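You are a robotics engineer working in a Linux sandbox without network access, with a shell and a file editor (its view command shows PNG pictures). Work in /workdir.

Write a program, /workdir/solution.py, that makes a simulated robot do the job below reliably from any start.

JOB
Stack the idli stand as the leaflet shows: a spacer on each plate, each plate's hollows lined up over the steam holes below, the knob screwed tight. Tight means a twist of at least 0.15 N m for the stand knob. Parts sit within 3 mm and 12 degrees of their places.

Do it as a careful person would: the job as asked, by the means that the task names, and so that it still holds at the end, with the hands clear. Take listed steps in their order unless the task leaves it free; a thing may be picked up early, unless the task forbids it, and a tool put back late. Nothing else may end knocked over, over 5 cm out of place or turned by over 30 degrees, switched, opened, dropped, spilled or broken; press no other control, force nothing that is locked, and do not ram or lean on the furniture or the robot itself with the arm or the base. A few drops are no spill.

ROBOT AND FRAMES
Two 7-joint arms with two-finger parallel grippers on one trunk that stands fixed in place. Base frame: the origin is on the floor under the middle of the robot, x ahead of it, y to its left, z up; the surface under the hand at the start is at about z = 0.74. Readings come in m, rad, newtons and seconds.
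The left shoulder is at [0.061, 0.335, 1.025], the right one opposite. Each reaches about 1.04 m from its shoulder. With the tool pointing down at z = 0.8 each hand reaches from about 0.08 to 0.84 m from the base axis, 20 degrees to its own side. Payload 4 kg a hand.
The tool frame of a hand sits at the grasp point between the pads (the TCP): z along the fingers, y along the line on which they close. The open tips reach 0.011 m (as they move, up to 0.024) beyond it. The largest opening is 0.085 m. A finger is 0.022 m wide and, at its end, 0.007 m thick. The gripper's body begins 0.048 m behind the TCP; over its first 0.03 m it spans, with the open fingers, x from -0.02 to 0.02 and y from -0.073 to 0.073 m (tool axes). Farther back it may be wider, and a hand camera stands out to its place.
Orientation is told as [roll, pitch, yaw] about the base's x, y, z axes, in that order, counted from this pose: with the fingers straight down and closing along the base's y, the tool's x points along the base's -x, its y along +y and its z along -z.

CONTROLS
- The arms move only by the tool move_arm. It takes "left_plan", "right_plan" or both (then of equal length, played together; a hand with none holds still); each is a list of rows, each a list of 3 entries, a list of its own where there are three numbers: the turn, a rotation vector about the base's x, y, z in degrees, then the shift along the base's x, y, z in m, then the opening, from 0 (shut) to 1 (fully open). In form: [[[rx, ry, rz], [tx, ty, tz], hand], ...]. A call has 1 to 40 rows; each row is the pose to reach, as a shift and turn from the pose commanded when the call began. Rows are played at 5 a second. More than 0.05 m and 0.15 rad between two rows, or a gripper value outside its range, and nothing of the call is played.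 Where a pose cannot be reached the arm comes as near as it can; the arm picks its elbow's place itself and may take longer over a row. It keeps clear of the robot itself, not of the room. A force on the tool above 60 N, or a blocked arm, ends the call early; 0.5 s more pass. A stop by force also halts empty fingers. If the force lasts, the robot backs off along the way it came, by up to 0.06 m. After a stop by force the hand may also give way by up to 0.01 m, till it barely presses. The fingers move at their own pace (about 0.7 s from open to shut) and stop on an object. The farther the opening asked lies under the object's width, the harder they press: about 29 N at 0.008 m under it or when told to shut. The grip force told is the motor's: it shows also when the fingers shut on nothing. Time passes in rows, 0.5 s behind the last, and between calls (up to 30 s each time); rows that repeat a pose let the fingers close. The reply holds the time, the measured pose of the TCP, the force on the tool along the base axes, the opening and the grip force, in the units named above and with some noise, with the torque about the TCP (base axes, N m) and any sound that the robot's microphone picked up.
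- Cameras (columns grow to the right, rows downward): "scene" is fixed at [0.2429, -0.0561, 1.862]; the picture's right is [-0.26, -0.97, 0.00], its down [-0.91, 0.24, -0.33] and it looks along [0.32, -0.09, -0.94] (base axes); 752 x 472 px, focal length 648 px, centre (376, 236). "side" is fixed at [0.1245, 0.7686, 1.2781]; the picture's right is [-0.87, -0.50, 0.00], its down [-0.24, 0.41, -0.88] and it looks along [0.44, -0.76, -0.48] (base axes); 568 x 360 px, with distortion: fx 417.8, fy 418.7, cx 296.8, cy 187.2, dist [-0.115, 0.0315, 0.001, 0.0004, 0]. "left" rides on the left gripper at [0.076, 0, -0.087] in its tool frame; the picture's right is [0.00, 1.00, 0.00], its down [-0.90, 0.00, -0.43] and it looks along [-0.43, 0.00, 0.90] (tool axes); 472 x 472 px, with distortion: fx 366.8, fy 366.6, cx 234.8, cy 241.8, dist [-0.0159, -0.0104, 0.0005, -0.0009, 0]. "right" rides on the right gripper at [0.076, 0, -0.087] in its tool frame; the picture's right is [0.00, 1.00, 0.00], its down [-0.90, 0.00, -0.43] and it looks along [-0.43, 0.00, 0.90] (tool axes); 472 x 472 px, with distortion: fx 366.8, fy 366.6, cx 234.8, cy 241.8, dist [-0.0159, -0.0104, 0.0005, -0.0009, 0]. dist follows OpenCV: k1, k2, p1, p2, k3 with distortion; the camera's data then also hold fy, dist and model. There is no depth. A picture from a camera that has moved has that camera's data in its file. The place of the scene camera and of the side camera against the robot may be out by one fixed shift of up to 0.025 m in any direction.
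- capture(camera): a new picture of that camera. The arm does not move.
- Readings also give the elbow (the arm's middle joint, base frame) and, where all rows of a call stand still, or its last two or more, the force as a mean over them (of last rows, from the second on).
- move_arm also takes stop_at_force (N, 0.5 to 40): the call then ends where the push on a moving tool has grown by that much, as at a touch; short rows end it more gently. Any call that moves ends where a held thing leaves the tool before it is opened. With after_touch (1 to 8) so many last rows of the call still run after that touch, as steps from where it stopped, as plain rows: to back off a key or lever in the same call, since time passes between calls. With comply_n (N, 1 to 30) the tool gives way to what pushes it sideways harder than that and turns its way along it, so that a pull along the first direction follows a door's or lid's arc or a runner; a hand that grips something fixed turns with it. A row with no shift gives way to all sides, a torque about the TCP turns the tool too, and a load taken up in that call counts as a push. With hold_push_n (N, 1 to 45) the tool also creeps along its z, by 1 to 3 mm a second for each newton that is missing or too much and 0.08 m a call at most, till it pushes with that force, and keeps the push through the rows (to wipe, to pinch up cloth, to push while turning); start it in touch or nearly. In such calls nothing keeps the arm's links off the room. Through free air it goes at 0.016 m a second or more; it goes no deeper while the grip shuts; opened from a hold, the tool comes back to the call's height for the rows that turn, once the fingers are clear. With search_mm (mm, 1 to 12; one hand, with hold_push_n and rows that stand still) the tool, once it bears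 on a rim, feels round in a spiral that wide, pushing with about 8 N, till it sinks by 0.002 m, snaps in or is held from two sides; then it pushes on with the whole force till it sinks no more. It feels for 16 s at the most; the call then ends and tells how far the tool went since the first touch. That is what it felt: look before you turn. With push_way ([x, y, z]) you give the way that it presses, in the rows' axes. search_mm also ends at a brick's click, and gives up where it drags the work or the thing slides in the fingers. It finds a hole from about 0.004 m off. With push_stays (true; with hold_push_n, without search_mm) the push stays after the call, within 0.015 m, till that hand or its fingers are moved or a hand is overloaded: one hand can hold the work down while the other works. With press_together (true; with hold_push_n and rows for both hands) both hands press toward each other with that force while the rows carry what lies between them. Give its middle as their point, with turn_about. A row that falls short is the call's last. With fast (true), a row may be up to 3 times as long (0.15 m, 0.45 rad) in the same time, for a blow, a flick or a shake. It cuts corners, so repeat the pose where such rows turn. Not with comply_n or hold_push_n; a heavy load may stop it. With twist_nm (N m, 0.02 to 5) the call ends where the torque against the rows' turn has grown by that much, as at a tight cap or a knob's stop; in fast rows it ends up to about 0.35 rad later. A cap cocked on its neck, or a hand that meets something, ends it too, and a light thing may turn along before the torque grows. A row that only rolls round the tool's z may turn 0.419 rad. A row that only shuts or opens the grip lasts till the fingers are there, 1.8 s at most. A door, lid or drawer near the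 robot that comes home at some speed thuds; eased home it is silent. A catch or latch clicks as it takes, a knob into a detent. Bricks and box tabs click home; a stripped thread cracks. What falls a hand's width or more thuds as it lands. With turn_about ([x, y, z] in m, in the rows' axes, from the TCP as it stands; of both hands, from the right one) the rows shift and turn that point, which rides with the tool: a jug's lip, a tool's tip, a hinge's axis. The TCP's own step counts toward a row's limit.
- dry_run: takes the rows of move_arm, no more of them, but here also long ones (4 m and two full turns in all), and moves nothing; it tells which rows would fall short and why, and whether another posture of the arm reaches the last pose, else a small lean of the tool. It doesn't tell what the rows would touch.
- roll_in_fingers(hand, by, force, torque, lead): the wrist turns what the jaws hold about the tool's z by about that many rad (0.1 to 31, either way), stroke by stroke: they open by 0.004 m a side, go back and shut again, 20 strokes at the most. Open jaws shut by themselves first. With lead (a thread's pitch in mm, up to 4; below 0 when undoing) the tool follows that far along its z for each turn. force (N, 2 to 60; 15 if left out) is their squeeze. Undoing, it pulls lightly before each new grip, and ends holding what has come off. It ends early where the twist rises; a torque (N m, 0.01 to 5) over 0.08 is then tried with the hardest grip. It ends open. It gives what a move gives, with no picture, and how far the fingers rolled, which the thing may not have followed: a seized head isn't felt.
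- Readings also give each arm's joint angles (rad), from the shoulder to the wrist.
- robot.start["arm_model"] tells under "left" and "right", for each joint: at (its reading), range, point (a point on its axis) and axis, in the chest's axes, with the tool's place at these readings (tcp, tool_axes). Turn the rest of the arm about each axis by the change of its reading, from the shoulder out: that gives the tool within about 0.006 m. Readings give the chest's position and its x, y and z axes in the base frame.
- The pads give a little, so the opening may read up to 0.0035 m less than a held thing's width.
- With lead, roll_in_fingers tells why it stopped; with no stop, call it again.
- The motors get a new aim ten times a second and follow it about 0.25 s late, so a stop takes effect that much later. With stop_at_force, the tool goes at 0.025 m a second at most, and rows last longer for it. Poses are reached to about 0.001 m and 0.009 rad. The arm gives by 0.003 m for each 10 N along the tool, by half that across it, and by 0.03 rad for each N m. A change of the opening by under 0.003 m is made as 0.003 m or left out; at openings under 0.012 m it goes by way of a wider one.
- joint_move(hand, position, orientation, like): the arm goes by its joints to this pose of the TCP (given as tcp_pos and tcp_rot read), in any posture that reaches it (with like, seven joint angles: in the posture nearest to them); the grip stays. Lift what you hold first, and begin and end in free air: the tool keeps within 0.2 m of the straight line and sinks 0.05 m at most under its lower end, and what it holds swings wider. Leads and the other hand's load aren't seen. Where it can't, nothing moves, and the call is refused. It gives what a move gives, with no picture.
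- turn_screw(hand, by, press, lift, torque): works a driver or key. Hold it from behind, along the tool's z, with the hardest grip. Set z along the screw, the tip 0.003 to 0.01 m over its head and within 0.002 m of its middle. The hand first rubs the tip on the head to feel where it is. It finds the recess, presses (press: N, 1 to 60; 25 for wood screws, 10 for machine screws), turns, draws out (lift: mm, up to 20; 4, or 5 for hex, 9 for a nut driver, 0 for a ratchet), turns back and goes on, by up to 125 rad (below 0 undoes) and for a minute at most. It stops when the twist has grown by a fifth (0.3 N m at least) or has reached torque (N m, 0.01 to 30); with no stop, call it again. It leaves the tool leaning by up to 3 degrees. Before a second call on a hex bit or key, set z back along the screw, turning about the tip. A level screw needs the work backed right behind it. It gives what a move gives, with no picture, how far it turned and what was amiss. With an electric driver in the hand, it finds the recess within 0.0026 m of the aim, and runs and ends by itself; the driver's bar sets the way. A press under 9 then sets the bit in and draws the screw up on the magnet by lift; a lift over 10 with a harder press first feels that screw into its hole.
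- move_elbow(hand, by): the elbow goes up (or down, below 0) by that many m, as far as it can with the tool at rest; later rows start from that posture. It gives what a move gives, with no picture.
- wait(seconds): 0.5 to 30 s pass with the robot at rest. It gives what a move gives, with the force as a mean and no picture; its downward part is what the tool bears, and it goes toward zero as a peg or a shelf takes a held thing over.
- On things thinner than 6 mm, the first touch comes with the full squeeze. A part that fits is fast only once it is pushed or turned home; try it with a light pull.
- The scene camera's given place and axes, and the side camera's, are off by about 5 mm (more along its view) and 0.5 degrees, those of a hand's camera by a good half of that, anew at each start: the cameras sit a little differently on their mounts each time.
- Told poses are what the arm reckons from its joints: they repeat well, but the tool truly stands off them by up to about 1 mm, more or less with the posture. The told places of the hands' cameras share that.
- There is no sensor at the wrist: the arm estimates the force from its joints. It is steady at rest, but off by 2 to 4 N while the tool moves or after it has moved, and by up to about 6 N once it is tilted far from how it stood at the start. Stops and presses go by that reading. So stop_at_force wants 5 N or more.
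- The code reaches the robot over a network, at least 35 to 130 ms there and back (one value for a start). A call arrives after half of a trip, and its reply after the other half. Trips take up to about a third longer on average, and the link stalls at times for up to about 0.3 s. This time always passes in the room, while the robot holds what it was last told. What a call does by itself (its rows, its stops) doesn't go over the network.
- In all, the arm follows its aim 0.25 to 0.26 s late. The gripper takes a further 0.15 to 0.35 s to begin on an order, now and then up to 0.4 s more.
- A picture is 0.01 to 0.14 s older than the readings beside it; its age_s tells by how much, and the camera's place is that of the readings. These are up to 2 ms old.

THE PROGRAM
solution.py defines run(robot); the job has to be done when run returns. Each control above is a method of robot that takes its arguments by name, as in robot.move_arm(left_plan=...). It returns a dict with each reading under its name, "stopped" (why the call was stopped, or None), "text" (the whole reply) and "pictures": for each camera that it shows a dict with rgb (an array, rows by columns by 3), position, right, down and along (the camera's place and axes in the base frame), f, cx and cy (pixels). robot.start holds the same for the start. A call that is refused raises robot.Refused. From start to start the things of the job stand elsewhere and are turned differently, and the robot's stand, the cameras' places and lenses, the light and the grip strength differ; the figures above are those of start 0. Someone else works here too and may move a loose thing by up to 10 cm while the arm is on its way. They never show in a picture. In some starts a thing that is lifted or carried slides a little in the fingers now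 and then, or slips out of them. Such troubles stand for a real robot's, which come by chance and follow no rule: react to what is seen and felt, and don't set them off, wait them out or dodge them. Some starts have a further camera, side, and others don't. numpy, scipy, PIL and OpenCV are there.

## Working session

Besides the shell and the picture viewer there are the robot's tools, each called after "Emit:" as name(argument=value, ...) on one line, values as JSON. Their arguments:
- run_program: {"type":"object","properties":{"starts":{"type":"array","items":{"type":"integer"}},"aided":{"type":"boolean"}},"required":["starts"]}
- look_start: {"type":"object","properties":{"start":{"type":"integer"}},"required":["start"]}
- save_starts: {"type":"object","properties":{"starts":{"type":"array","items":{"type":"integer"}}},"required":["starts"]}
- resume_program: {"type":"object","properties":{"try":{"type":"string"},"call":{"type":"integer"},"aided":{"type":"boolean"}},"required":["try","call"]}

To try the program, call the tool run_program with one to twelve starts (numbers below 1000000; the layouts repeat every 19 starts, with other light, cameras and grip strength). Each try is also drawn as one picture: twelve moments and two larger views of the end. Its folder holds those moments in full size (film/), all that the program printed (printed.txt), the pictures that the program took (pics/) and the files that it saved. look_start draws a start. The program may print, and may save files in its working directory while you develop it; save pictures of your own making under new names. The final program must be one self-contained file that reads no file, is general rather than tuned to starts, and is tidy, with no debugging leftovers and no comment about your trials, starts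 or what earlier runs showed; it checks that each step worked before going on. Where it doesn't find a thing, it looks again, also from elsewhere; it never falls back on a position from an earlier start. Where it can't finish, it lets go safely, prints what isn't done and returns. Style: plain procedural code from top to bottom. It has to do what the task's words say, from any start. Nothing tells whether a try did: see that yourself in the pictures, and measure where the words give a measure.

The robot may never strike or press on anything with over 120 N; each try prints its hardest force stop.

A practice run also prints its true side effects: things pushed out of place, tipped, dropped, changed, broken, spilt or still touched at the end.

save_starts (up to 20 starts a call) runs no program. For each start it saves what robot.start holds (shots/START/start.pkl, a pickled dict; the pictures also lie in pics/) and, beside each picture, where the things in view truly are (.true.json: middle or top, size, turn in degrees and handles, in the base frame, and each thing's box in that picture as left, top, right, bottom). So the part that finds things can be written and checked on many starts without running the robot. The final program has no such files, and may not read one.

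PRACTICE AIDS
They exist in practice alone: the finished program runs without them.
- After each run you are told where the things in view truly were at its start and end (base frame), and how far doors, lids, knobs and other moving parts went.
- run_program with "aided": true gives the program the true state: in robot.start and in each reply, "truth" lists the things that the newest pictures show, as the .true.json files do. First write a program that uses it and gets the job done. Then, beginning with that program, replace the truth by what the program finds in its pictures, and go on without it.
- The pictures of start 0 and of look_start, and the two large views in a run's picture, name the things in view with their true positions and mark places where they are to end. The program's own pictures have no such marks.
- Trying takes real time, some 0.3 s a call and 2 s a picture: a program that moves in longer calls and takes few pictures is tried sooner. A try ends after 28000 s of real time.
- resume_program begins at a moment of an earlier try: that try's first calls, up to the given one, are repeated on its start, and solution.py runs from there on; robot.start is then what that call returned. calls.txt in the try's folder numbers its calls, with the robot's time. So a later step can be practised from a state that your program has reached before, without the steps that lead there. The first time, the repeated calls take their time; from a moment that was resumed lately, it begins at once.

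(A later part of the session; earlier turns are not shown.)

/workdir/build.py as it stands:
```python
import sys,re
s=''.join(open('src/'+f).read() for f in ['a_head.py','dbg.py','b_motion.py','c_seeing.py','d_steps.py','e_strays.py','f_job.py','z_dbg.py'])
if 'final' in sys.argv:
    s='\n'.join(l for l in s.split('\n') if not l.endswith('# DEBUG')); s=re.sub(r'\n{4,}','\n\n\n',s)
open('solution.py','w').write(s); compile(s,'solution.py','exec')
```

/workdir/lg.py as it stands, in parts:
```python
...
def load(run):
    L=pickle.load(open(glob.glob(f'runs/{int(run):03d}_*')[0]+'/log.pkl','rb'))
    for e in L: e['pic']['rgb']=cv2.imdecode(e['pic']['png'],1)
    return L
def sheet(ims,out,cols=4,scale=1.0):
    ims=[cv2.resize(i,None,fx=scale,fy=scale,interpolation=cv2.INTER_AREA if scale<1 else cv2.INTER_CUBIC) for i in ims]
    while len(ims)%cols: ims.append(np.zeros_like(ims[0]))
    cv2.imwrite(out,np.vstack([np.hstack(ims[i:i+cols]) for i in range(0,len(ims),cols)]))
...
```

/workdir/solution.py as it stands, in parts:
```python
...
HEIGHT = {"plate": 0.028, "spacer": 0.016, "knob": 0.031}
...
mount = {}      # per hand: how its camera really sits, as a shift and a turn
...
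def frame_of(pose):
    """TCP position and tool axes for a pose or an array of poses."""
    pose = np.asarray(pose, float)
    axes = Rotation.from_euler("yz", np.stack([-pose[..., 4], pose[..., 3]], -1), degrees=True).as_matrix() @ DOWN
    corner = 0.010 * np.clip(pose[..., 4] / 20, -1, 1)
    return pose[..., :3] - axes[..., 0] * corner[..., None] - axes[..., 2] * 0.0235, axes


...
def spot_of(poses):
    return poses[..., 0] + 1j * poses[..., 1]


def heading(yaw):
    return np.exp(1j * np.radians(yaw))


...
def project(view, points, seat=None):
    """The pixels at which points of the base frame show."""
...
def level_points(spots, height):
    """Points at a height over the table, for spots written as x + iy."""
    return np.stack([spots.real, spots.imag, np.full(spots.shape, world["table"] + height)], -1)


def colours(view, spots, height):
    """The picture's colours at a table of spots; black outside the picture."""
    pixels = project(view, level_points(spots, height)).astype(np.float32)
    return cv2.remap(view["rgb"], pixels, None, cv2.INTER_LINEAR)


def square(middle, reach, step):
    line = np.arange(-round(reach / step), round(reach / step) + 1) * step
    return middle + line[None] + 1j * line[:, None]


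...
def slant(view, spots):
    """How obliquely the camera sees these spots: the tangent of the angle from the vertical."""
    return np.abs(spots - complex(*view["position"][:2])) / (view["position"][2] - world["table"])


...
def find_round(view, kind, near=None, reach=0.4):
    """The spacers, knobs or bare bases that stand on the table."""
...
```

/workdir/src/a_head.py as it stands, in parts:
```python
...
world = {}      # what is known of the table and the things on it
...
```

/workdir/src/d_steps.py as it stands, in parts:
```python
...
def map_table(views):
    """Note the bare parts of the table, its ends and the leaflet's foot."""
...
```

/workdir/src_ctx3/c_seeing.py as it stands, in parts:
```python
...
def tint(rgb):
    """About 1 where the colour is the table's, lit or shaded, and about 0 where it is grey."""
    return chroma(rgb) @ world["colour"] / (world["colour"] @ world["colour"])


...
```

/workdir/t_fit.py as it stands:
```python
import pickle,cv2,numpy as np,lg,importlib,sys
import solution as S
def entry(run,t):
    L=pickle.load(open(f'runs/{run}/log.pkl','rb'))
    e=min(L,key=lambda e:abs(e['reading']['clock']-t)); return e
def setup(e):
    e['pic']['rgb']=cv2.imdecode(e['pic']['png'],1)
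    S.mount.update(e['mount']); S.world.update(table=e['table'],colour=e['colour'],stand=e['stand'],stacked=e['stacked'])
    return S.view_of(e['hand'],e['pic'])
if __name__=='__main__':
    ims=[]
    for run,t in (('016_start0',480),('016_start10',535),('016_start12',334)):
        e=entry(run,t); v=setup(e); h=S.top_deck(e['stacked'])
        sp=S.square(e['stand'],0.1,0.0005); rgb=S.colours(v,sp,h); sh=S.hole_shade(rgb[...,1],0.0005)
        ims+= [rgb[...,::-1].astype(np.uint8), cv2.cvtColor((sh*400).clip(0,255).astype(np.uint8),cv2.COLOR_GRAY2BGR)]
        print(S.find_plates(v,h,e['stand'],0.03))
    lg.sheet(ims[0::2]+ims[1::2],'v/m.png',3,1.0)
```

```bash
cd /workdir && python build.py && cat > t_fk.py <<'E'
import pickle,cv2,numpy as np,lg
import solution as S
from t_fit import setup
L=pickle.load(open('runs/020_start4/log.pkl','rb')); ims=[]
for e in L[:8]:
    for k in ('mount','table','colour'): e[k]=L[-1][k]
    v=setup(e); r=S.find_round(v,'knob'); print([np.round(x['at'],3) for x in r],[round(float(S.slant(v,x['at'])),2) for x in r])
    for at in (0.423-0.036j,0.464+0.083j):
        ims.append(S.colours(v,S.square(at,0.04,0.0004),0.0275)[...,::-1].astype(np.uint8))
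lg.sheet(ims[0::2]+ims[1::2],'v/m.png',8,0.9)
E
python t_fk.py
```

```text
[] []
[(0.465+0.085j)] [0.76]
[(0.465+0.085j)] [0.42]
[(0.465+0.084j)] [0.14]
[] []
[] []
[(0.47+0.082j)] [0.76]
[(0.47+0.081j), (0.428-0.037j)] [0.43, 0.26]
```

View /workdir/v/m.png

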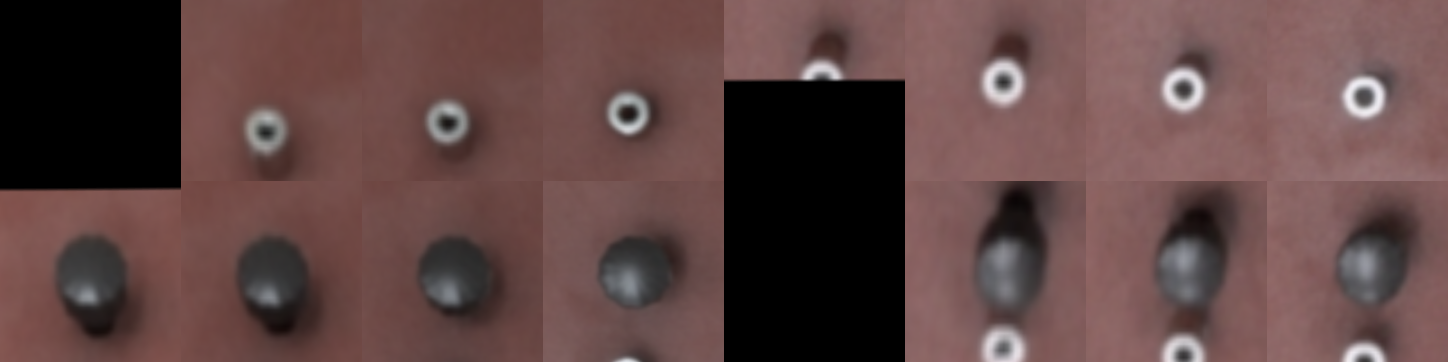

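```bash
cd /workdir && cat > t_groups.py <<'E'
import pickle,cv2,numpy as np,lg,glob
import solution as S
from t_fit import setup
def groups(pat='020'):
    out=[]
    for f in sorted(glob.glob(f'runs/{pat}_*/log.pkl')):
        G={}
        for e in pickle.load(open(f,'rb')):
            if 'group' in e: G.setdefault(e['group'],[]).append(e)
        out+=[(f[9:-8],g,es) for g,es in G.items()]
    return out
if __name__=='__main__':
    ims=[]
    for f,g,es in groups():
        print(f,g[:2],[ (int(np.degrees(np.arccos(-e['pic']['along'][2]))),int(np.degrees(np.arctan2(e['pic']['along'][1],e['pic']['along'][0])))) for e in es] if g[1]!='scan' else '')
        if g[1].startswith('knob'):
            for e in es:
                v=setup(e); t=[t for t in e['truth'] if t['name']=='stand knob']
                px=S.project(v,np.array(t[0]['centre'])) if t else np.array([236,236.])
                ims.append(cv2.resize(cv2.getRectSubPix((255*(e['pic']['rgb'][:,:,::-1]/255)**0.7).astype(np.uint8),(90,90),tuple(px.astype(float))),None,fx=3,fy=3,interpolation=cv2.INTER_CUBIC))
    lg.sheet(ims,'v/m.png',5,1.0)
E
python t_groups.py
```

```text
start1 (22, 'clean') [(45, 90), (45, -29), (15, -149), (45, 30), (30, -74)]
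start1 (29, 'spacer') [(45, 135), (45, -30), (30, -135), (45, 60), (15, 14)]
start1 (36, 'spacer on stack') [(45, 90), (45, -59), (45, 14), (15, -165), (30, 60)]
start1 (45, 'knob on stack') [(45, 89), (45, -60), (45, 14), (15, -165), (30, -30)]
start1 (50, 'scan') 
start1 (60, 'scan') 
start14 (22, 'clean') [(45, 104), (45, -30), (30, -149), (45, 44), (15, 75)]
start14 (29, 'spacer') [(45, 150), (45, -45), (30, 60), (30, -119), (45, 0)]
start14 (36, 'spacer on stack') [(45, 104), (45, -29), (30, -150), (45, 44), (15, 74)]
start14 (45, 'knob') [(45, -134), (45, 45), (45, 134), (45, -44), (0, -110)]
start14 (50, 'scan') 
start15 (33, 'clean') [(45, -104), (45, 30), (0, 59), (45, -29), (30, -164)]
start15 (40, 'spacer') [(45, 135), (45, -60), (30, 45), (45, -150), (15, -104)]
start15 (47, 'spacer') [(30, 150), (45, -29), (45, 44), (30, -104), (15, 0)]
start15 (54, 'spacer on stack') [(45, -105), (45, 29), (30, 150), (45, -45), (15, -75)]
start15 (61, 'scan') 
start15 (71, 'plate') [(30, -105), (45, 74), (45, 0), (30, 149), (15, 45)]
start15 (76, 'scan') 
start2 (33, 'clean') [(45, 75), (30, -75), (45, 0), (15, 150), (30, 45)]
start2 (40, 'spacer on stack') [(45, 74), (30, -75), (45, 0), (15, 150), (30, 45)]
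start2 (49, 'spacer on stack') [(45, 75), (30, -75), (45, 0), (15, 149), (30, 44)]
start2 (56, 'knob on stack') [(45, 75), (30, -75), (45, 0), (15, 150), (30, 44)]
start2 (61, 'scan') 
start2 (71, 'scan') 
start8 (35, 'clean') [(45, -104), (45, 30), (30, 149), (45, -44), (15, 0)]
start8 (42, 'spacer on stack') [(45, -105), (45, 30), (30, 150), (45, -44), (15, -15)]
start8 (49, 'spacer on stack') [(45, -104), (45, 30), (30, 149), (45, -45), (15, 0)]
start8 (56, 'spacer') [(45, -105), (45, 60), (45, 149), (45, -14), (0, 48)]
start8 (63, 'scan') 
start8 (73, 'plate') [(45, -90), (45, 45), (15, 149), (45, -14), (15, -59)]
start8 (78, 'scan') 
```

View /workdir/v/m.png

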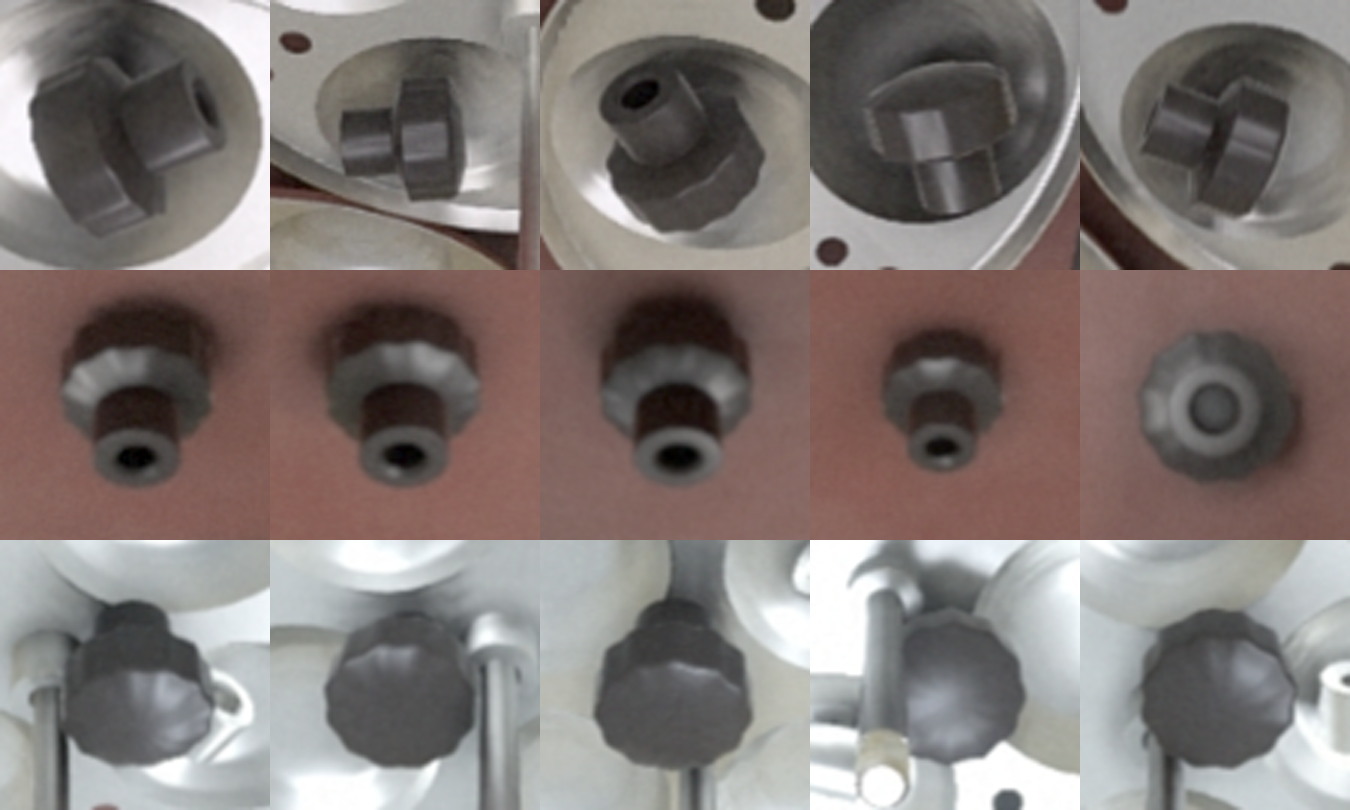

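```bash
cd /workdir && cat > est.py <<'E'
from solution import *
# Each part as cylinders (lower end, upper end, radius) and the mouths of its bore, along its axis from where it is gripped.
CYLINDERS = {"spacer": [(-0.008, 0.008, 0.0085)], "knob": [(-0.0057, 0.0057, 0.0155), (-0.0218, -0.009, 0.0085)],
             "plate": [(-0.0065, -0.003, 0.0925), (-0.006, 0.007, 0.009)]}
MOUTHS = {"spacer": (-0.008, 0.008), "knob": (-0.0218,), "plate": (0.007,)}
WAIST = {"plate": 0.021, "spacer": 0.008, "knob": 0.0218}
BORE_RADIUS = 0.0047

def edge_samples(kind):
    """Rows of: a point on an edge and the edge's direction, each as (along the axis, sideways, toward the camera),
    then which way the end face there looks, and whether the point lies on the near side."""
    rows = []
    rings = [(end, radius, face) for low, high, radius in CYLINDERS[kind] for end, face in ((low, -1), (high, 1))]
    for end, radius, face in rings + [(end, BORE_RADIUS, np.sign(end)) for end in MOUTHS[kind]]:
        count = 8 if radius < 0.008 else 12 if radius < 0.02 else 32
        for way in heading(360 * (np.arange(count) + 0.5) / count):
            rows.append([end, radius * way.real, radius * way.imag, 0, -way.imag, way.real, face, way.imag > 0 and radius > BORE_RADIUS])
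    for (low, high, radius), share, side in itertools.product(CYLINDERS[kind], (0.2, 0.5, 0.8), (-1, 1)):
        rows.append([low + share * (high - low), side * radius, 0, 1, 0, 0, 0, True])
    return np.array(rows, np.float32)

def edge_map(view, blur):
    """Per pixel of the undistorted picture: the direction of its edge, as a complex number of twice the angle."""
    lens = np.array([[view["focal"][0], 0, view["centre"][0]], [0, view["focal"][1], view["centre"][1]], [0, 0, 1]])
    down, right = np.gradient(np.log(cv2.undistort(view["rgb"], lens, np.array(view["dist"])) + 30), axis=(0, 1))
    edges = ((down - 1j * right) ** 2).mean(-1)
    edges = ndimage.gaussian_filter(edges / (np.abs(edges) + TAU ** 2), blur)
    return np.pad(edges[1:-1, 1:-1], 1)
TAU=0.03
def unit(vectors):
    return vectors / np.linalg.norm(vectors, axis=-1, keepdims=True)

def edge_match(views, maps, samples, poses):
    """How well the part's edges follow those of the pictures, for poses given as middle and axis."""
    total = 0
    for view, edges in zip(views, maps):
        seat = mount[view["hand"]]
        turn = view["axes"] @ Rotation.from_rotvec(seat[3:]).as_matrix()
        middle = ((poses[:, :3] - view["position"] - view["axes"] @ seat[:3]) @ turn).astype(np.float32)
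        axis = (poses[:, 3:] @ turn).astype(np.float32)
        side = unit(np.cross(axis, middle))
        frame = np.stack([axis, side, np.cross(axis, side)], -1)
        x, y, z = (frame @ samples[:, :3].T + middle[..., None]).transpose(1, 0, 2)
        dx, dy, dz = (frame @ samples[:, 3:6].T).transpose(1, 0, 2)
        way = dx - x / z * dz + 1j * (dy - y / z * dz)
        rows = np.clip(y / z * view["focal"][1] + view["centre"][1] + 0.5, 0, len(edges) - 1).astype(int)
        columns = np.clip(x / z * view["focal"][0] + view["centre"][0] + 0.5, 0, edges.shape[1] - 1).astype(int)
        shown = (samples[:, 7] > 0) | ((axis * middle).sum(1)[:, None] * samples[:, 6] < 0)
        weights = shown * np.abs(way)
        total += ((edges[rows, columns] * way.conj() ** 2).real / (np.abs(way) ** 2 + 1e-6) * weights).sum(1) / weights.sum(1)
    return total / len(views)

def fit_stray(views, kind, spot, reach, floor, known=(), n=150000):
    rng = np.random.default_rng(0)
    size = 3 if kind == "plate" else 1
    samples = edge_samples(kind)
    spots = spot + reach * np.sqrt(rng.random(n)) * heading(360 * rng.random(n))
    low, high = (0.02, 0.12) if kind == "plate" else (0.007 - 0.014 * (floor > 0), WAIST[kind] + 0.002)
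    axes = unit(rng.normal(size=(n, 3)) + [0, 0, 2 * (kind == "plate")])
    poses = np.c_[level_points(spots, floor + rng.uniform(low, high, n)), axes]
    def rate(poses):
        s = np.concatenate([edge_match(views, maps, samples, part) for part in np.array_split(poses, len(poses) // 1000 + 1)])
        for at, r in known: s[np.abs(spot_of(poses) - at) < r] = -1
        return s
    maps = [edge_map(view, 2 * size) for view in views]
    poses = poses[np.argsort(-rate(poses))[:100]]
    for stage, blur in enumerate((2 * size, 1.2 * size, 0.8)):
        maps = [edge_map(view, blur) for view in views]
        for step in np.geomspace(1, 0.5, 5) / 2 ** stage:
            tries = poses[:, None] + step * rng.normal(size=(len(poses), 30, 6)) * np.repeat([0.0015 * size, 0.25 / size], 3) * (np.arange(30) > 0)[:, None]
            tries[..., 3:] = unit(tries[..., 3:])
            scores = rate(tries.reshape(-1, 6)).reshape(-1, 30)
            poses = tries[np.arange(len(poses)), scores.argmax(1)]
    s = scores.max(1); o = np.argsort(-s)
    return poses[o], s[o]
E
cat > t_est.py <<'E'
import time,sys,numpy as np,solution as S,est
from t_groups import groups,setup
NAME={'spacer':'plate spacer','knob':'stand knob','plate':'idli plate'}
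def report(kind,poses,s,truth):
    shown=[]
    for p,sc in zip(poses,s):
        if any(np.linalg.norm(p[:3]-q[:3])<0.003 and abs(p[3:]@q[3:])>0.9 for q in shown): continue
        shown.append(p)
        ax=p[3:]*(np.sign(p[5]) if kind!='knob' else 1)
        c=p[:3]+ax*(S.HEIGHT[kind]/2-est.WAIST[kind])
        t=min([t for t in truth if t['name']==NAME[kind]],key=lambda t:np.linalg.norm(t['centre']-c),default=None)
        print('     %.3f'%sc,'err',t and np.round((c-t['centre'])*1000,1),'tilt %.0f az %.0f'%(np.degrees(np.arccos(ax[2])),np.degrees(np.arctan2(ax[1],ax[0]))),'true',t and (t['tilt'],t['yaw']))
        if len(shown)==3: break
for f,g,es in groups():
    if g[1]=='scan' or (len(sys.argv)>1 and not any(a in g[1] for a in sys.argv[1:])): continue
    views=[setup(e) for e in es]; truth=sum((e['truth'] for e in es),[]); t0=time.time()
    kind='spacer' if g[1]=='clean' else g[1].split()[0]
    stand=es[0]['stand']
    if kind=='plate': r=est.fit_stray(views,kind,g[2],0.08,0,[(stand,0.02)])
    elif 'stack' in g[1] or g[1]=='clean': r=est.fit_stray(views,kind,stand,0.085,g[3],[(stand,0.013)])
    else: r=est.fit_stray(views,kind,g[2],0.015,0,n=10000)
    print(f,g[:2],'%.0fs'%(time.time()-t0)); report(kind,*r,truth)
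E
python t_est.py
```

```text
start1 (22, 'clean') 2s
     0.351 err [241.2   6.3  20. ] tilt 45 az -19 true (0, 101.0)
     0.340 err [238.3   6.6  21.7] tilt 38 az -23 true (0, 101.0)
     0.329 err [235.2   7.4  24.8] tilt 38 az -16 true (0, 101.0)
start1 (29, 'spacer') 1s
     0.690 err [-0.1 -0.1 -0.2] tilt 1 az -43 true (180, -22.0)
     0.393 err [0.4 0.3 2.2] tilt 81 az 46 true (180, -22.0)
     0.360 err [-0.  -0.7  0.9] tilt 89 az 136 true (180, -22.0)
start1 (36, 'spacer on stack') 2s
     0.489 err [ 0.1 -0.8  0.6] tilt 87 az 1 true (90, -91.0)
     0.388 err [ 0.3 -2.4 -3.3] tilt 88 az -179 true (90, -91.0)
     0.360 err [ 1.7 -1.7 -3.2] tilt 90 az -98 true (90, -91.0)
start1 (45, 'knob on stack') 2s
     0.538 err [ 0.4 -0.   1.4] tilt 93 az 32 true (95, 122.0)
     0.273 err [ 2.8 -8.8  2.2] tilt 86 az -143 true (95, 122.0)
     0.267 err [-5.2  4.9  1.6] tilt 90 az -151 true (95, 122.0)
start14 (22, 'clean') 2s
     0.342 err [106.9 -50.2  24.9] tilt 60 az 138 true (0, -62.0)
     0.330 err [104.3 -47.5  16.9] tilt 61 az 136 true (0, -62.0)
     0.330 err [109.9 -46.3  23.9] tilt 60 az 135 true (0, -62.0)
start14 (29, 'spacer') 1s
     0.561 err [ 0.4 -0.8 -0.1] tilt 89 az -169 true (90, 100.0)
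     0.404 err [ 0.9 -3.2  3.8] tilt 69 az 99 true (90, 100.0)
     0.368 err [0.4 0.8 2.9] tilt 64 az -81 true (90, 100.0)
start14 (36, 'spacer on stack') 1s
     0.516 err [ 0.3  0.2 -0.4] tilt 89 az -121 true (90, 150.0)
     0.365 err [ 0.9 -0.7 -2.6] tilt 64 az 149 true (90, 150.0)
     0.357 err [-0.9  2.  -3.2] tilt 50 az 157 true (90, 150.0)
start14 (45, 'knob') 1s
     0.647 err [ 0.2 -0.9 -1.1] tilt 178 az -88 true (180, 64.0)
     0.563 err [-0.6  1.2 -0.7] tilt 173 az 97 true (180, 64.0)
     0.520 err [ 2.   0.7 -1.1] tilt 172 az 35 true (180, 64.0)
start15 (33, 'clean') 1s
     0.327 err [ 27.1 -64.1  14.5] tilt 39 az -76 true (0, 109.0)
     0.317 err [ 37.7 -66.8   7.4] tilt 47 az -44 true (0, 109.0)
     0.316 err [ 29.4 -65.2  12.8] tilt 38 az -74 true (0, 109.0)
start15 (40, 'spacer') 1s
     0.541 err [0.1 1.1 0.3] tilt 89 az 109 true (90, 23.0)
     0.421 err [ 0.7 -0.3 -3.3] tilt 77 az -153 true (90, 23.0)
     0.415 err [ 1.7  0.2 -0.2] tilt 80 az -152 true (90, 23.0)
start15 (47, 'spacer') 1s
     0.541 err [-1.   0.9 -0.6] tilt 89 az 9 true (90, 103.0)
     0.414 err [-1.5  1.5  3.2] tilt 76 az -78 true (90, 103.0)
     0.397 err [-0.3 -1.5  3.6] tilt 64 az 106 true (90, 103.0)
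start15 (54, 'spacer on stack') 1s
     0.463 err [-0.6 -1.1  0.2] tilt 87 az -154 true (88, 113.0)
     0.340 err [ 33.3 -69.    8.5] tilt 42 az -65 true (0, 109.0)
     0.328 err [-1.9  1.   2.5] tilt 49 az -60 true (88, 113.0)
start15 (71, 'plate') 3s
     0.619 err [ 0.2 -1.3 -1. ] tilt 12 az 97 true (8, 144.0)
start2 (33, 'clean') 1s
     0.325 err [-80.8   6.5   5. ] tilt 78 az 179 true (0, 126.0)
     0.323 err [-79.    4.2  12.8] tilt 77 az 179 true (0, 126.0)
     0.320 err [ 7.  81.4  5.5] tilt 62 az 86 true (0, 126.0)
start2 (40, 'spacer on stack') 1s
     0.476 err [ 0.   0.6 -0.1] tilt 88 az -136 true (90, 135.0)
     0.326 err [ 77.5 -13.4  13.1] tilt 54 az -7 true (0, 126.0)
     0.325 err [-49.7 -23.8  -4.6] tilt 78 az 179 true (90, 135.0)
start2 (49, 'spacer on stack') 2s
     0.497 err [-0.4  0.2  0.1] tilt 90 az -133 true (90, 135.0)
     0.341 err [-8.1 39.7 15. ] tilt 78 az 179 true (86, 119.0)
     0.329 err [-7.2 35.4 19.5] tilt 78 az 178 true (86, 119.0)
start2 (56, 'knob on stack') 2s
     0.390 err [-0.1 -0.7  0.7] tilt 3 az 104 true (0, 88.0)
     0.325 err [  0.5   0.3 -12.1] tilt 1 az -150 true (0, 88.0)
     0.320 err [-2.4  0.1  4.2] tilt 14 az -24 true (0, 88.0)
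start8 (35, 'clean') 2s
     0.324 err [-61.1  50.9  14.8] tilt 82 az 141 true (0, -20.0)
     0.323 err [-65.   46.7  10.7] tilt 83 az 144 true (0, -20.0)
     0.321 err [-62.   50.5  11.6] tilt 82 az 144 true (0, -20.0)
start8 (42, 'spacer on stack') 2s
     0.341 err [-63.4  48.8  12.2] tilt 82 az 143 true (0, -20.0)
     0.324 err [-61.2  51.2  13.8] tilt 82 az 143 true (0, -20.0)
     0.319 err [ 78.2 -21.7  15. ] tilt 35 az -12 true (0, -20.0)
start8 (49, 'spacer on stack') 2s
     0.591 err [ 0.4 -0.1 -0.2] tilt 0 az -103 true (0, 51.0)
     0.327 err [-19.1  41.4  -7.3] tilt 83 az 143 true (0, 51.0)
     0.326 err [ 0.5 -0.9 -0. ] tilt 90 az 64 true (0, 51.0)
start8 (56, 'spacer') 1s
     0.571 err [0.8 0.1 0.4] tilt 89 az -70 true (90, -160.0)
     0.406 err [-0.4 -0.1  2.3] tilt 50 az 21 true (90, -160.0)
     0.400 err [2.3 0.9 4.1] tilt 67 az -159 true (90, -160.0)
start8 (73, 'plate') 3s
     0.532 err [1.4 0.8 0.9] tilt 41 az 36 true (41, 88.0)
     0.469 err [-2.9 -1.8 -5.1] tilt 42 az 36 true (41, 88.0)
     0.435 err [3.1 2.5 2.8] tilt 42 az 36 true (41, 88.0)
```

```bash
cd /workdir && cat > t_blob.py <<'E'
import time,sys,numpy as np,cv2,lg,solution as S
from scipy import ndimage
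from t_groups import groups,setup
ims=[]
spots=np.arange(0.15,1.1,0.0025)[None]+1j*np.arange(-1,1,0.0025)[:,None]
for f,g,es in groups():
    if g[1]!='scan' or (f,g[0]) not in (('start1',60),('start14',50),('start15',76),('start8',78),('start2',71),('start8',63)): continue
    views=[setup(e) for e in es]
    grey=np.ones(spots.shape)
    for v in views:
        t=ndimage.gaussian_filter(np.clip(S.tint(S.colours(v,spots,0.012)),0,1),1)
        grey=np.minimum(grey,np.where(S.slant(v,spots)<1.3,1-t,1))
    im=cv2.cvtColor((grey*255).astype(np.uint8),cv2.COLOR_GRAY2BGR)
    ims.append(im[110:690,20:290].transpose(1,0,2)[::-1,::-1].copy())
lg.sheet(ims,'v/m.png',2,1.2)
E
python t_blob.py
```

```text
(no output)
```

View /workdir/v/m.png

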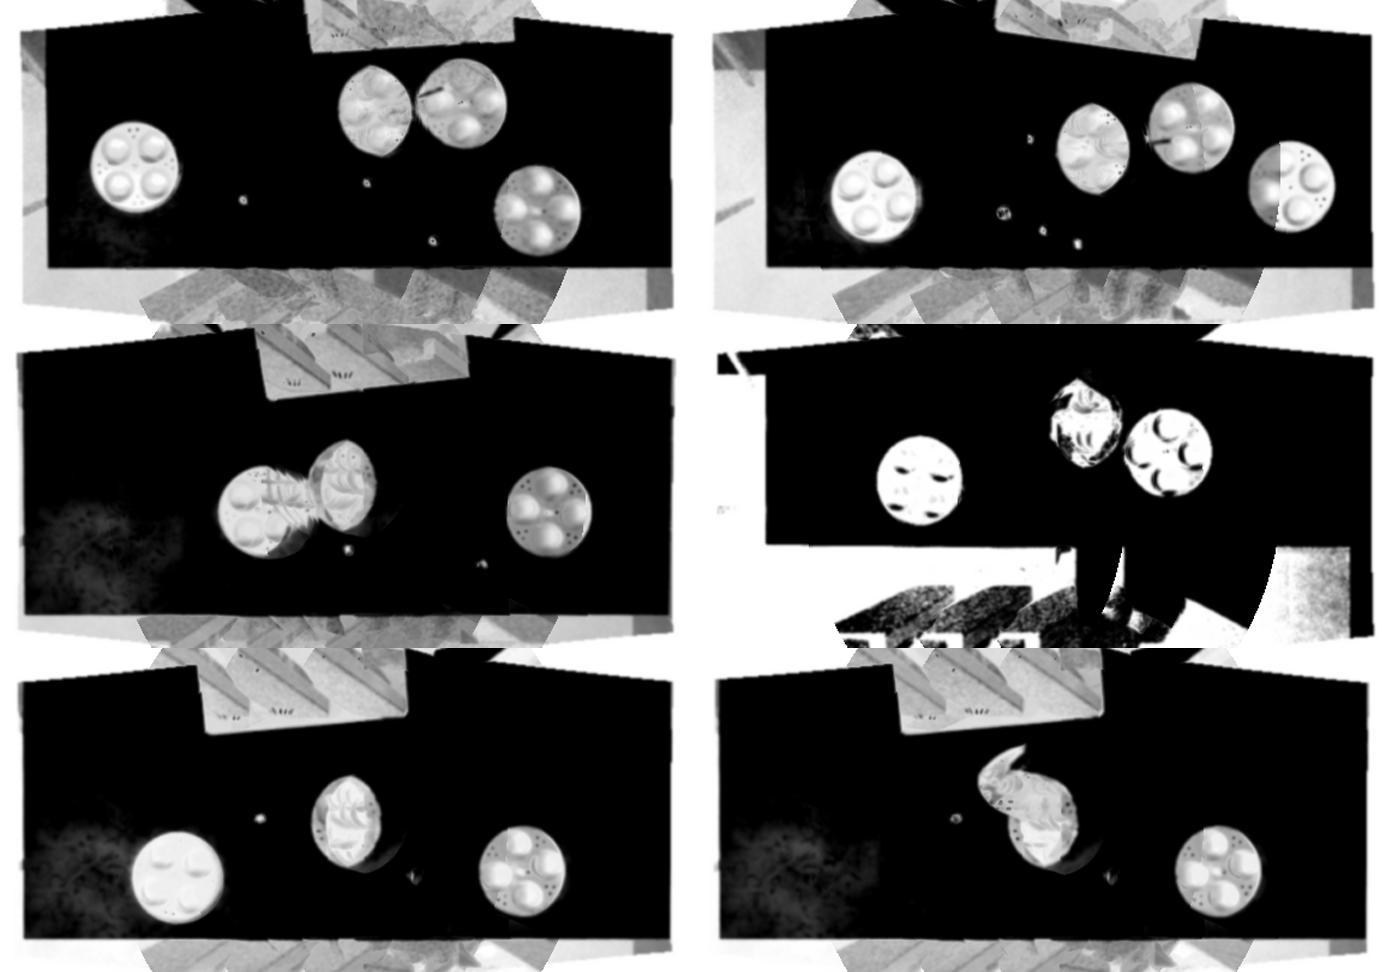

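```bash
cd /workdir && python - <<'E'
s=open('est.py').read()
s=s.replace("    total = 0\n","    total, count = 0, 0\n")
s=s.replace("""    return total / len(views)
""","""        count += (np.abs(middle[:, :2]).max(1) < 0.6 * middle[:, 2]) & (middle[:, 1] < 0.3 * middle[:, 2])
    return total / np.maximum(count, 4)
""")
s=s.replace("        total += ((edges","        total += ((np.abs(middle[:, :2]).max(1) < 0.6 * middle[:, 2]) & (middle[:, 1] < 0.3 * middle[:, 2])) * ((edges")
s=s.replace("    spots = spot + reach * np.sqrt(rng.random(n)) * heading(360 * rng.random(n))\n","    spots = (spot if np.isscalar(spot) else rng.choice(spot, n)) + reach * np.sqrt(rng.random(n)) * heading(360 * rng.random(n))\n")
open('est.py','w').write(s)
s=open('t_est.py').read(); s=s.replace("for f,g,es in groups():","for f,g,es in groups() if __name__=='__main__' else []:"); open('t_est.py','w').write(s)
E
cat > t_coarse.py <<'E'
import time,sys,numpy as np,cv2,lg,pickle,glob,solution as S,est
from t_groups import groups,setup
from t_est import report,NAME
G=[(f,es) for f,g,es in groups() if g[1]=='scan']
for f in sorted(glob.glob('runs/018_*/log.pkl')):
    L=[e for e in pickle.load(open(f,'rb')) if e['tag']=='scan']; G.append((f,L[-8:]))
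for f,es in G:
    views=[setup(e) for e in es]; truth=list({tuple(t['centre']):t for e in es for t in e['truth']}.values()); stand=es[0]['stand']
    S.map_table(views)
    flat=[t for t in truth if t['name'] in NAME.values() and t['tilt']<2 and t['centre'][2]<0.757]
    for kind in NAME:
        stray=[t for t in truth if t['name']==NAME[kind] and t['tilt']>4 and 0.7<t['centre'][2] and (kind=='plate' or t['centre'][2]<0.758)]
        if not stray: continue
        known=[(complex(*t['centre'][:2]),0.03 if kind=='plate' else 0.1 if 'idli plate'==t['name'] else 0.02) for t in flat]+[(stand,0.02 if kind=='plate' else 0.095)]
        t0=time.time(); r=est.fit_stray(views,kind,S.world['room'],0.01,0,known,n=300000)
        print(f,kind,len(stray),'%.0fs'%(time.time()-t0)); report(kind,*r,truth)
E
python t_coarse.py
```

```text
start1 spacer 1 5s
     0.686 err [-1.  -0.7 -0. ] tilt 5 az 76 true (180, -22.0)
     0.519 err [-1.5  0.4  7.1] tilt 83 az 173 true (180, -22.0)
     0.486 err [-0.7 -1.5  8.4] tilt 47 az 84 true (180, -22.0)
start1 spacer 1 5s
     0.705 err [-1.2 -0.2 -1.2] tilt 2 az -6 true (180, -22.0)
     0.607 err [-0.5  0.5  2.7] tilt 10 az -98 true (180, -22.0)
     0.520 err [-1.5  0.2  6.7] tilt 84 az 172 true (180, -22.0)
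start14 spacer 1 5s
     0.581 err [-0.1  0.   3.9] tilt 77 az -176 true (90, 100.0)
     0.557 err [-1.2 -3.3 -1.8] tilt 31 az 89 true (90, 100.0)
     0.536 err [-0.8 -1.1  0.8] tilt 77 az -176 true (90, 100.0)
start14 knob 1 7s
     0.588 err [-0.7 -0.8 -0.5] tilt 176 az -122 true (180, 64.0)
     0.561 err [0.5 0.3 1.7] tilt 176 az 72 true (180, 64.0)
     0.514 err [ 0.3 -3.   1.3] tilt 166 az -88 true (180, 64.0)
start15 spacer 2 5s
     0.539 err [2.7 4.2 7.1] tilt 73 az -160 true (90, 23.0)
     0.510 err [-1.4 -0.2  3.2] tilt 77 az -166 true (90, 103.0)
     0.508 err [1.5 5.1 4. ] tilt 74 az -159 true (90, 23.0)
start15 spacer 2 4s
     0.547 err [2.5 4.1 6.6] tilt 73 az -159 true (90, 23.0)
     0.524 err [1.2 4.6 3.5] tilt 73 az -156 true (90, 23.0)
     0.508 err [ 0.7 -0.6  0.8] tilt 24 az 98 true (90, 103.0)
start15 plate 1 8s
     0.464 err [ 1.1 -0.6  0.5] tilt 12 az 85 true (8, 144.0)
     0.451 err [ 0.7 -2.4 -8.6] tilt 12 az 93 true (8, 144.0)
     0.301 err [ 11.9 -21.5 -18.5] tilt 45 az 109 true (3, 65.0)
start8 spacer 1 5s
     0.498 err [1.1 0.4 7.4] tilt 85 az -162 true (90, -160.0)
     0.454 err [ 1.2 -0.6  4. ] tilt 86 az -162 true (90, -160.0)
     0.377 err [ 1.6 -2.  -1.1] tilt 76 az -68 true (90, -160.0)
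start8 spacer 1 5s
     0.474 err [0.7 0.4 7. ] tilt 88 az -163 true (90, -160.0)
     0.425 err [ 1.6 -0.5  3.8] tilt 86 az -163 true (90, -160.0)
     0.420 err [152.9  29.1 -39.6] tilt 71 az 2 true (0, -20.0)
start8 plate 2 10s
     0.524 err [ 1.8  0.6 -0.4] tilt 41 az 37 true (41, 88.0)
     0.386 err [ 4.4 -0.8 -7.8] tilt 40 az 40 true (41, 88.0)
     0.301 err [  2.1  -2.  -14.8] tilt 39 az 30 true (41, 88.0)
runs/018_start1/log.pkl plate 2 10s
     0.319 err [-318.8  164.5  -13.7] tilt 65 az -180 true (5, 93.0)
     0.189 err [ 16.1 -21.1  42.3] tilt 41 az -12 true (0, 89.0)
     0.187 err [ 16.7 -20.4  45.5] tilt 42 az -11 true (0, 89.0)
runs/018_start11/log.pkl plate 2 8s
     0.439 err [ 0.9  1.6 -0.4] tilt 34 az 118 true (34, 114.0)
     0.377 err [ 1.3 -2.  -6. ] tilt 29 az 125 true (34, 114.0)
     0.350 err [  1.8  -4.  -11. ] tilt 26 az 122 true (34, 114.0)
runs/018_start2/log.pkl plate 1 9s
     0.356 err [-127.4    7.7   25.7] tilt 76 az 180 true (0, 123.0)
     0.292 err [-14.4  -9.6   7.7] tilt 33 az -166 true (5, 46.0)
     0.275 err [-15.4  10.6   6. ] tilt 21 az 179 true (5, 46.0)
runs/018_start3/log.pkl plate 2 9s
     0.638 err [ 0.5 -1.8 -0.9] tilt 12 az -95 true (13, 97.0)
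     0.620 err [ 1.2 -1.9 -3.8] tilt 14 az -110 true (13, 97.0)
     0.508 err [ 0.6 -5.2  5.3] tilt 3 az -92 true (13, 97.0)
runs/018_start4/log.pkl knob 1 6s
     0.619 err [-0.9  0.5 -1.4] tilt 177 az -174 true (180, -74.0)
     0.582 err [ 1.2  0.  -0.2] tilt 175 az -58 true (180, -74.0)
     0.550 err [0.6 2.7 0.1] tilt 171 az 79 true (180, -74.0)
runs/018_start4/log.pkl plate 2 9s
     0.620 err [1.  1.2 0.5] tilt 20 az 66 true (20, 106.0)
     0.549 err [ 1.4  1.2 -2.7] tilt 19 az 56 true (20, 106.0)
     0.457 err [ 1.4 -0.1 -5.8] tilt 17 az 77 true (20, 106.0)
runs/018_start5/log.pkl knob 1 6s
     0.467 err [0.  1.5 2.5] tilt 179 az 128 true (180, -29.0)
     0.457 err [1.  0.3 0.3] tilt 174 az -75 true (180, -29.0)
     0.413 err [2.4 3.3 2. ] tilt 165 az 44 true (180, -29.0)
runs/018_start5/log.pkl plate 2 8s
     0.582 err [-0.  -0.6  1.8] tilt 15 az -112 true (15, 108.0)
     0.557 err [ 0.1 -0.5 -1.7] tilt 12 az -94 true (15, 108.0)
     0.508 err [-0.8 -2.5  6.6] tilt 13 az -124 true (15, 108.0)
runs/018_start9/log.pkl plate 2 9s
     0.447 err [-0.3  0.3  0.4] tilt 62 az -121 true (62, 13.0)
     0.348 err [-247.9  203.9  -28.1] tilt 76 az -180 true (5, 89.0)
     0.301 err [ 1.3  3.6 -8. ] tilt 62 az -116 true (62, 13.0)
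```

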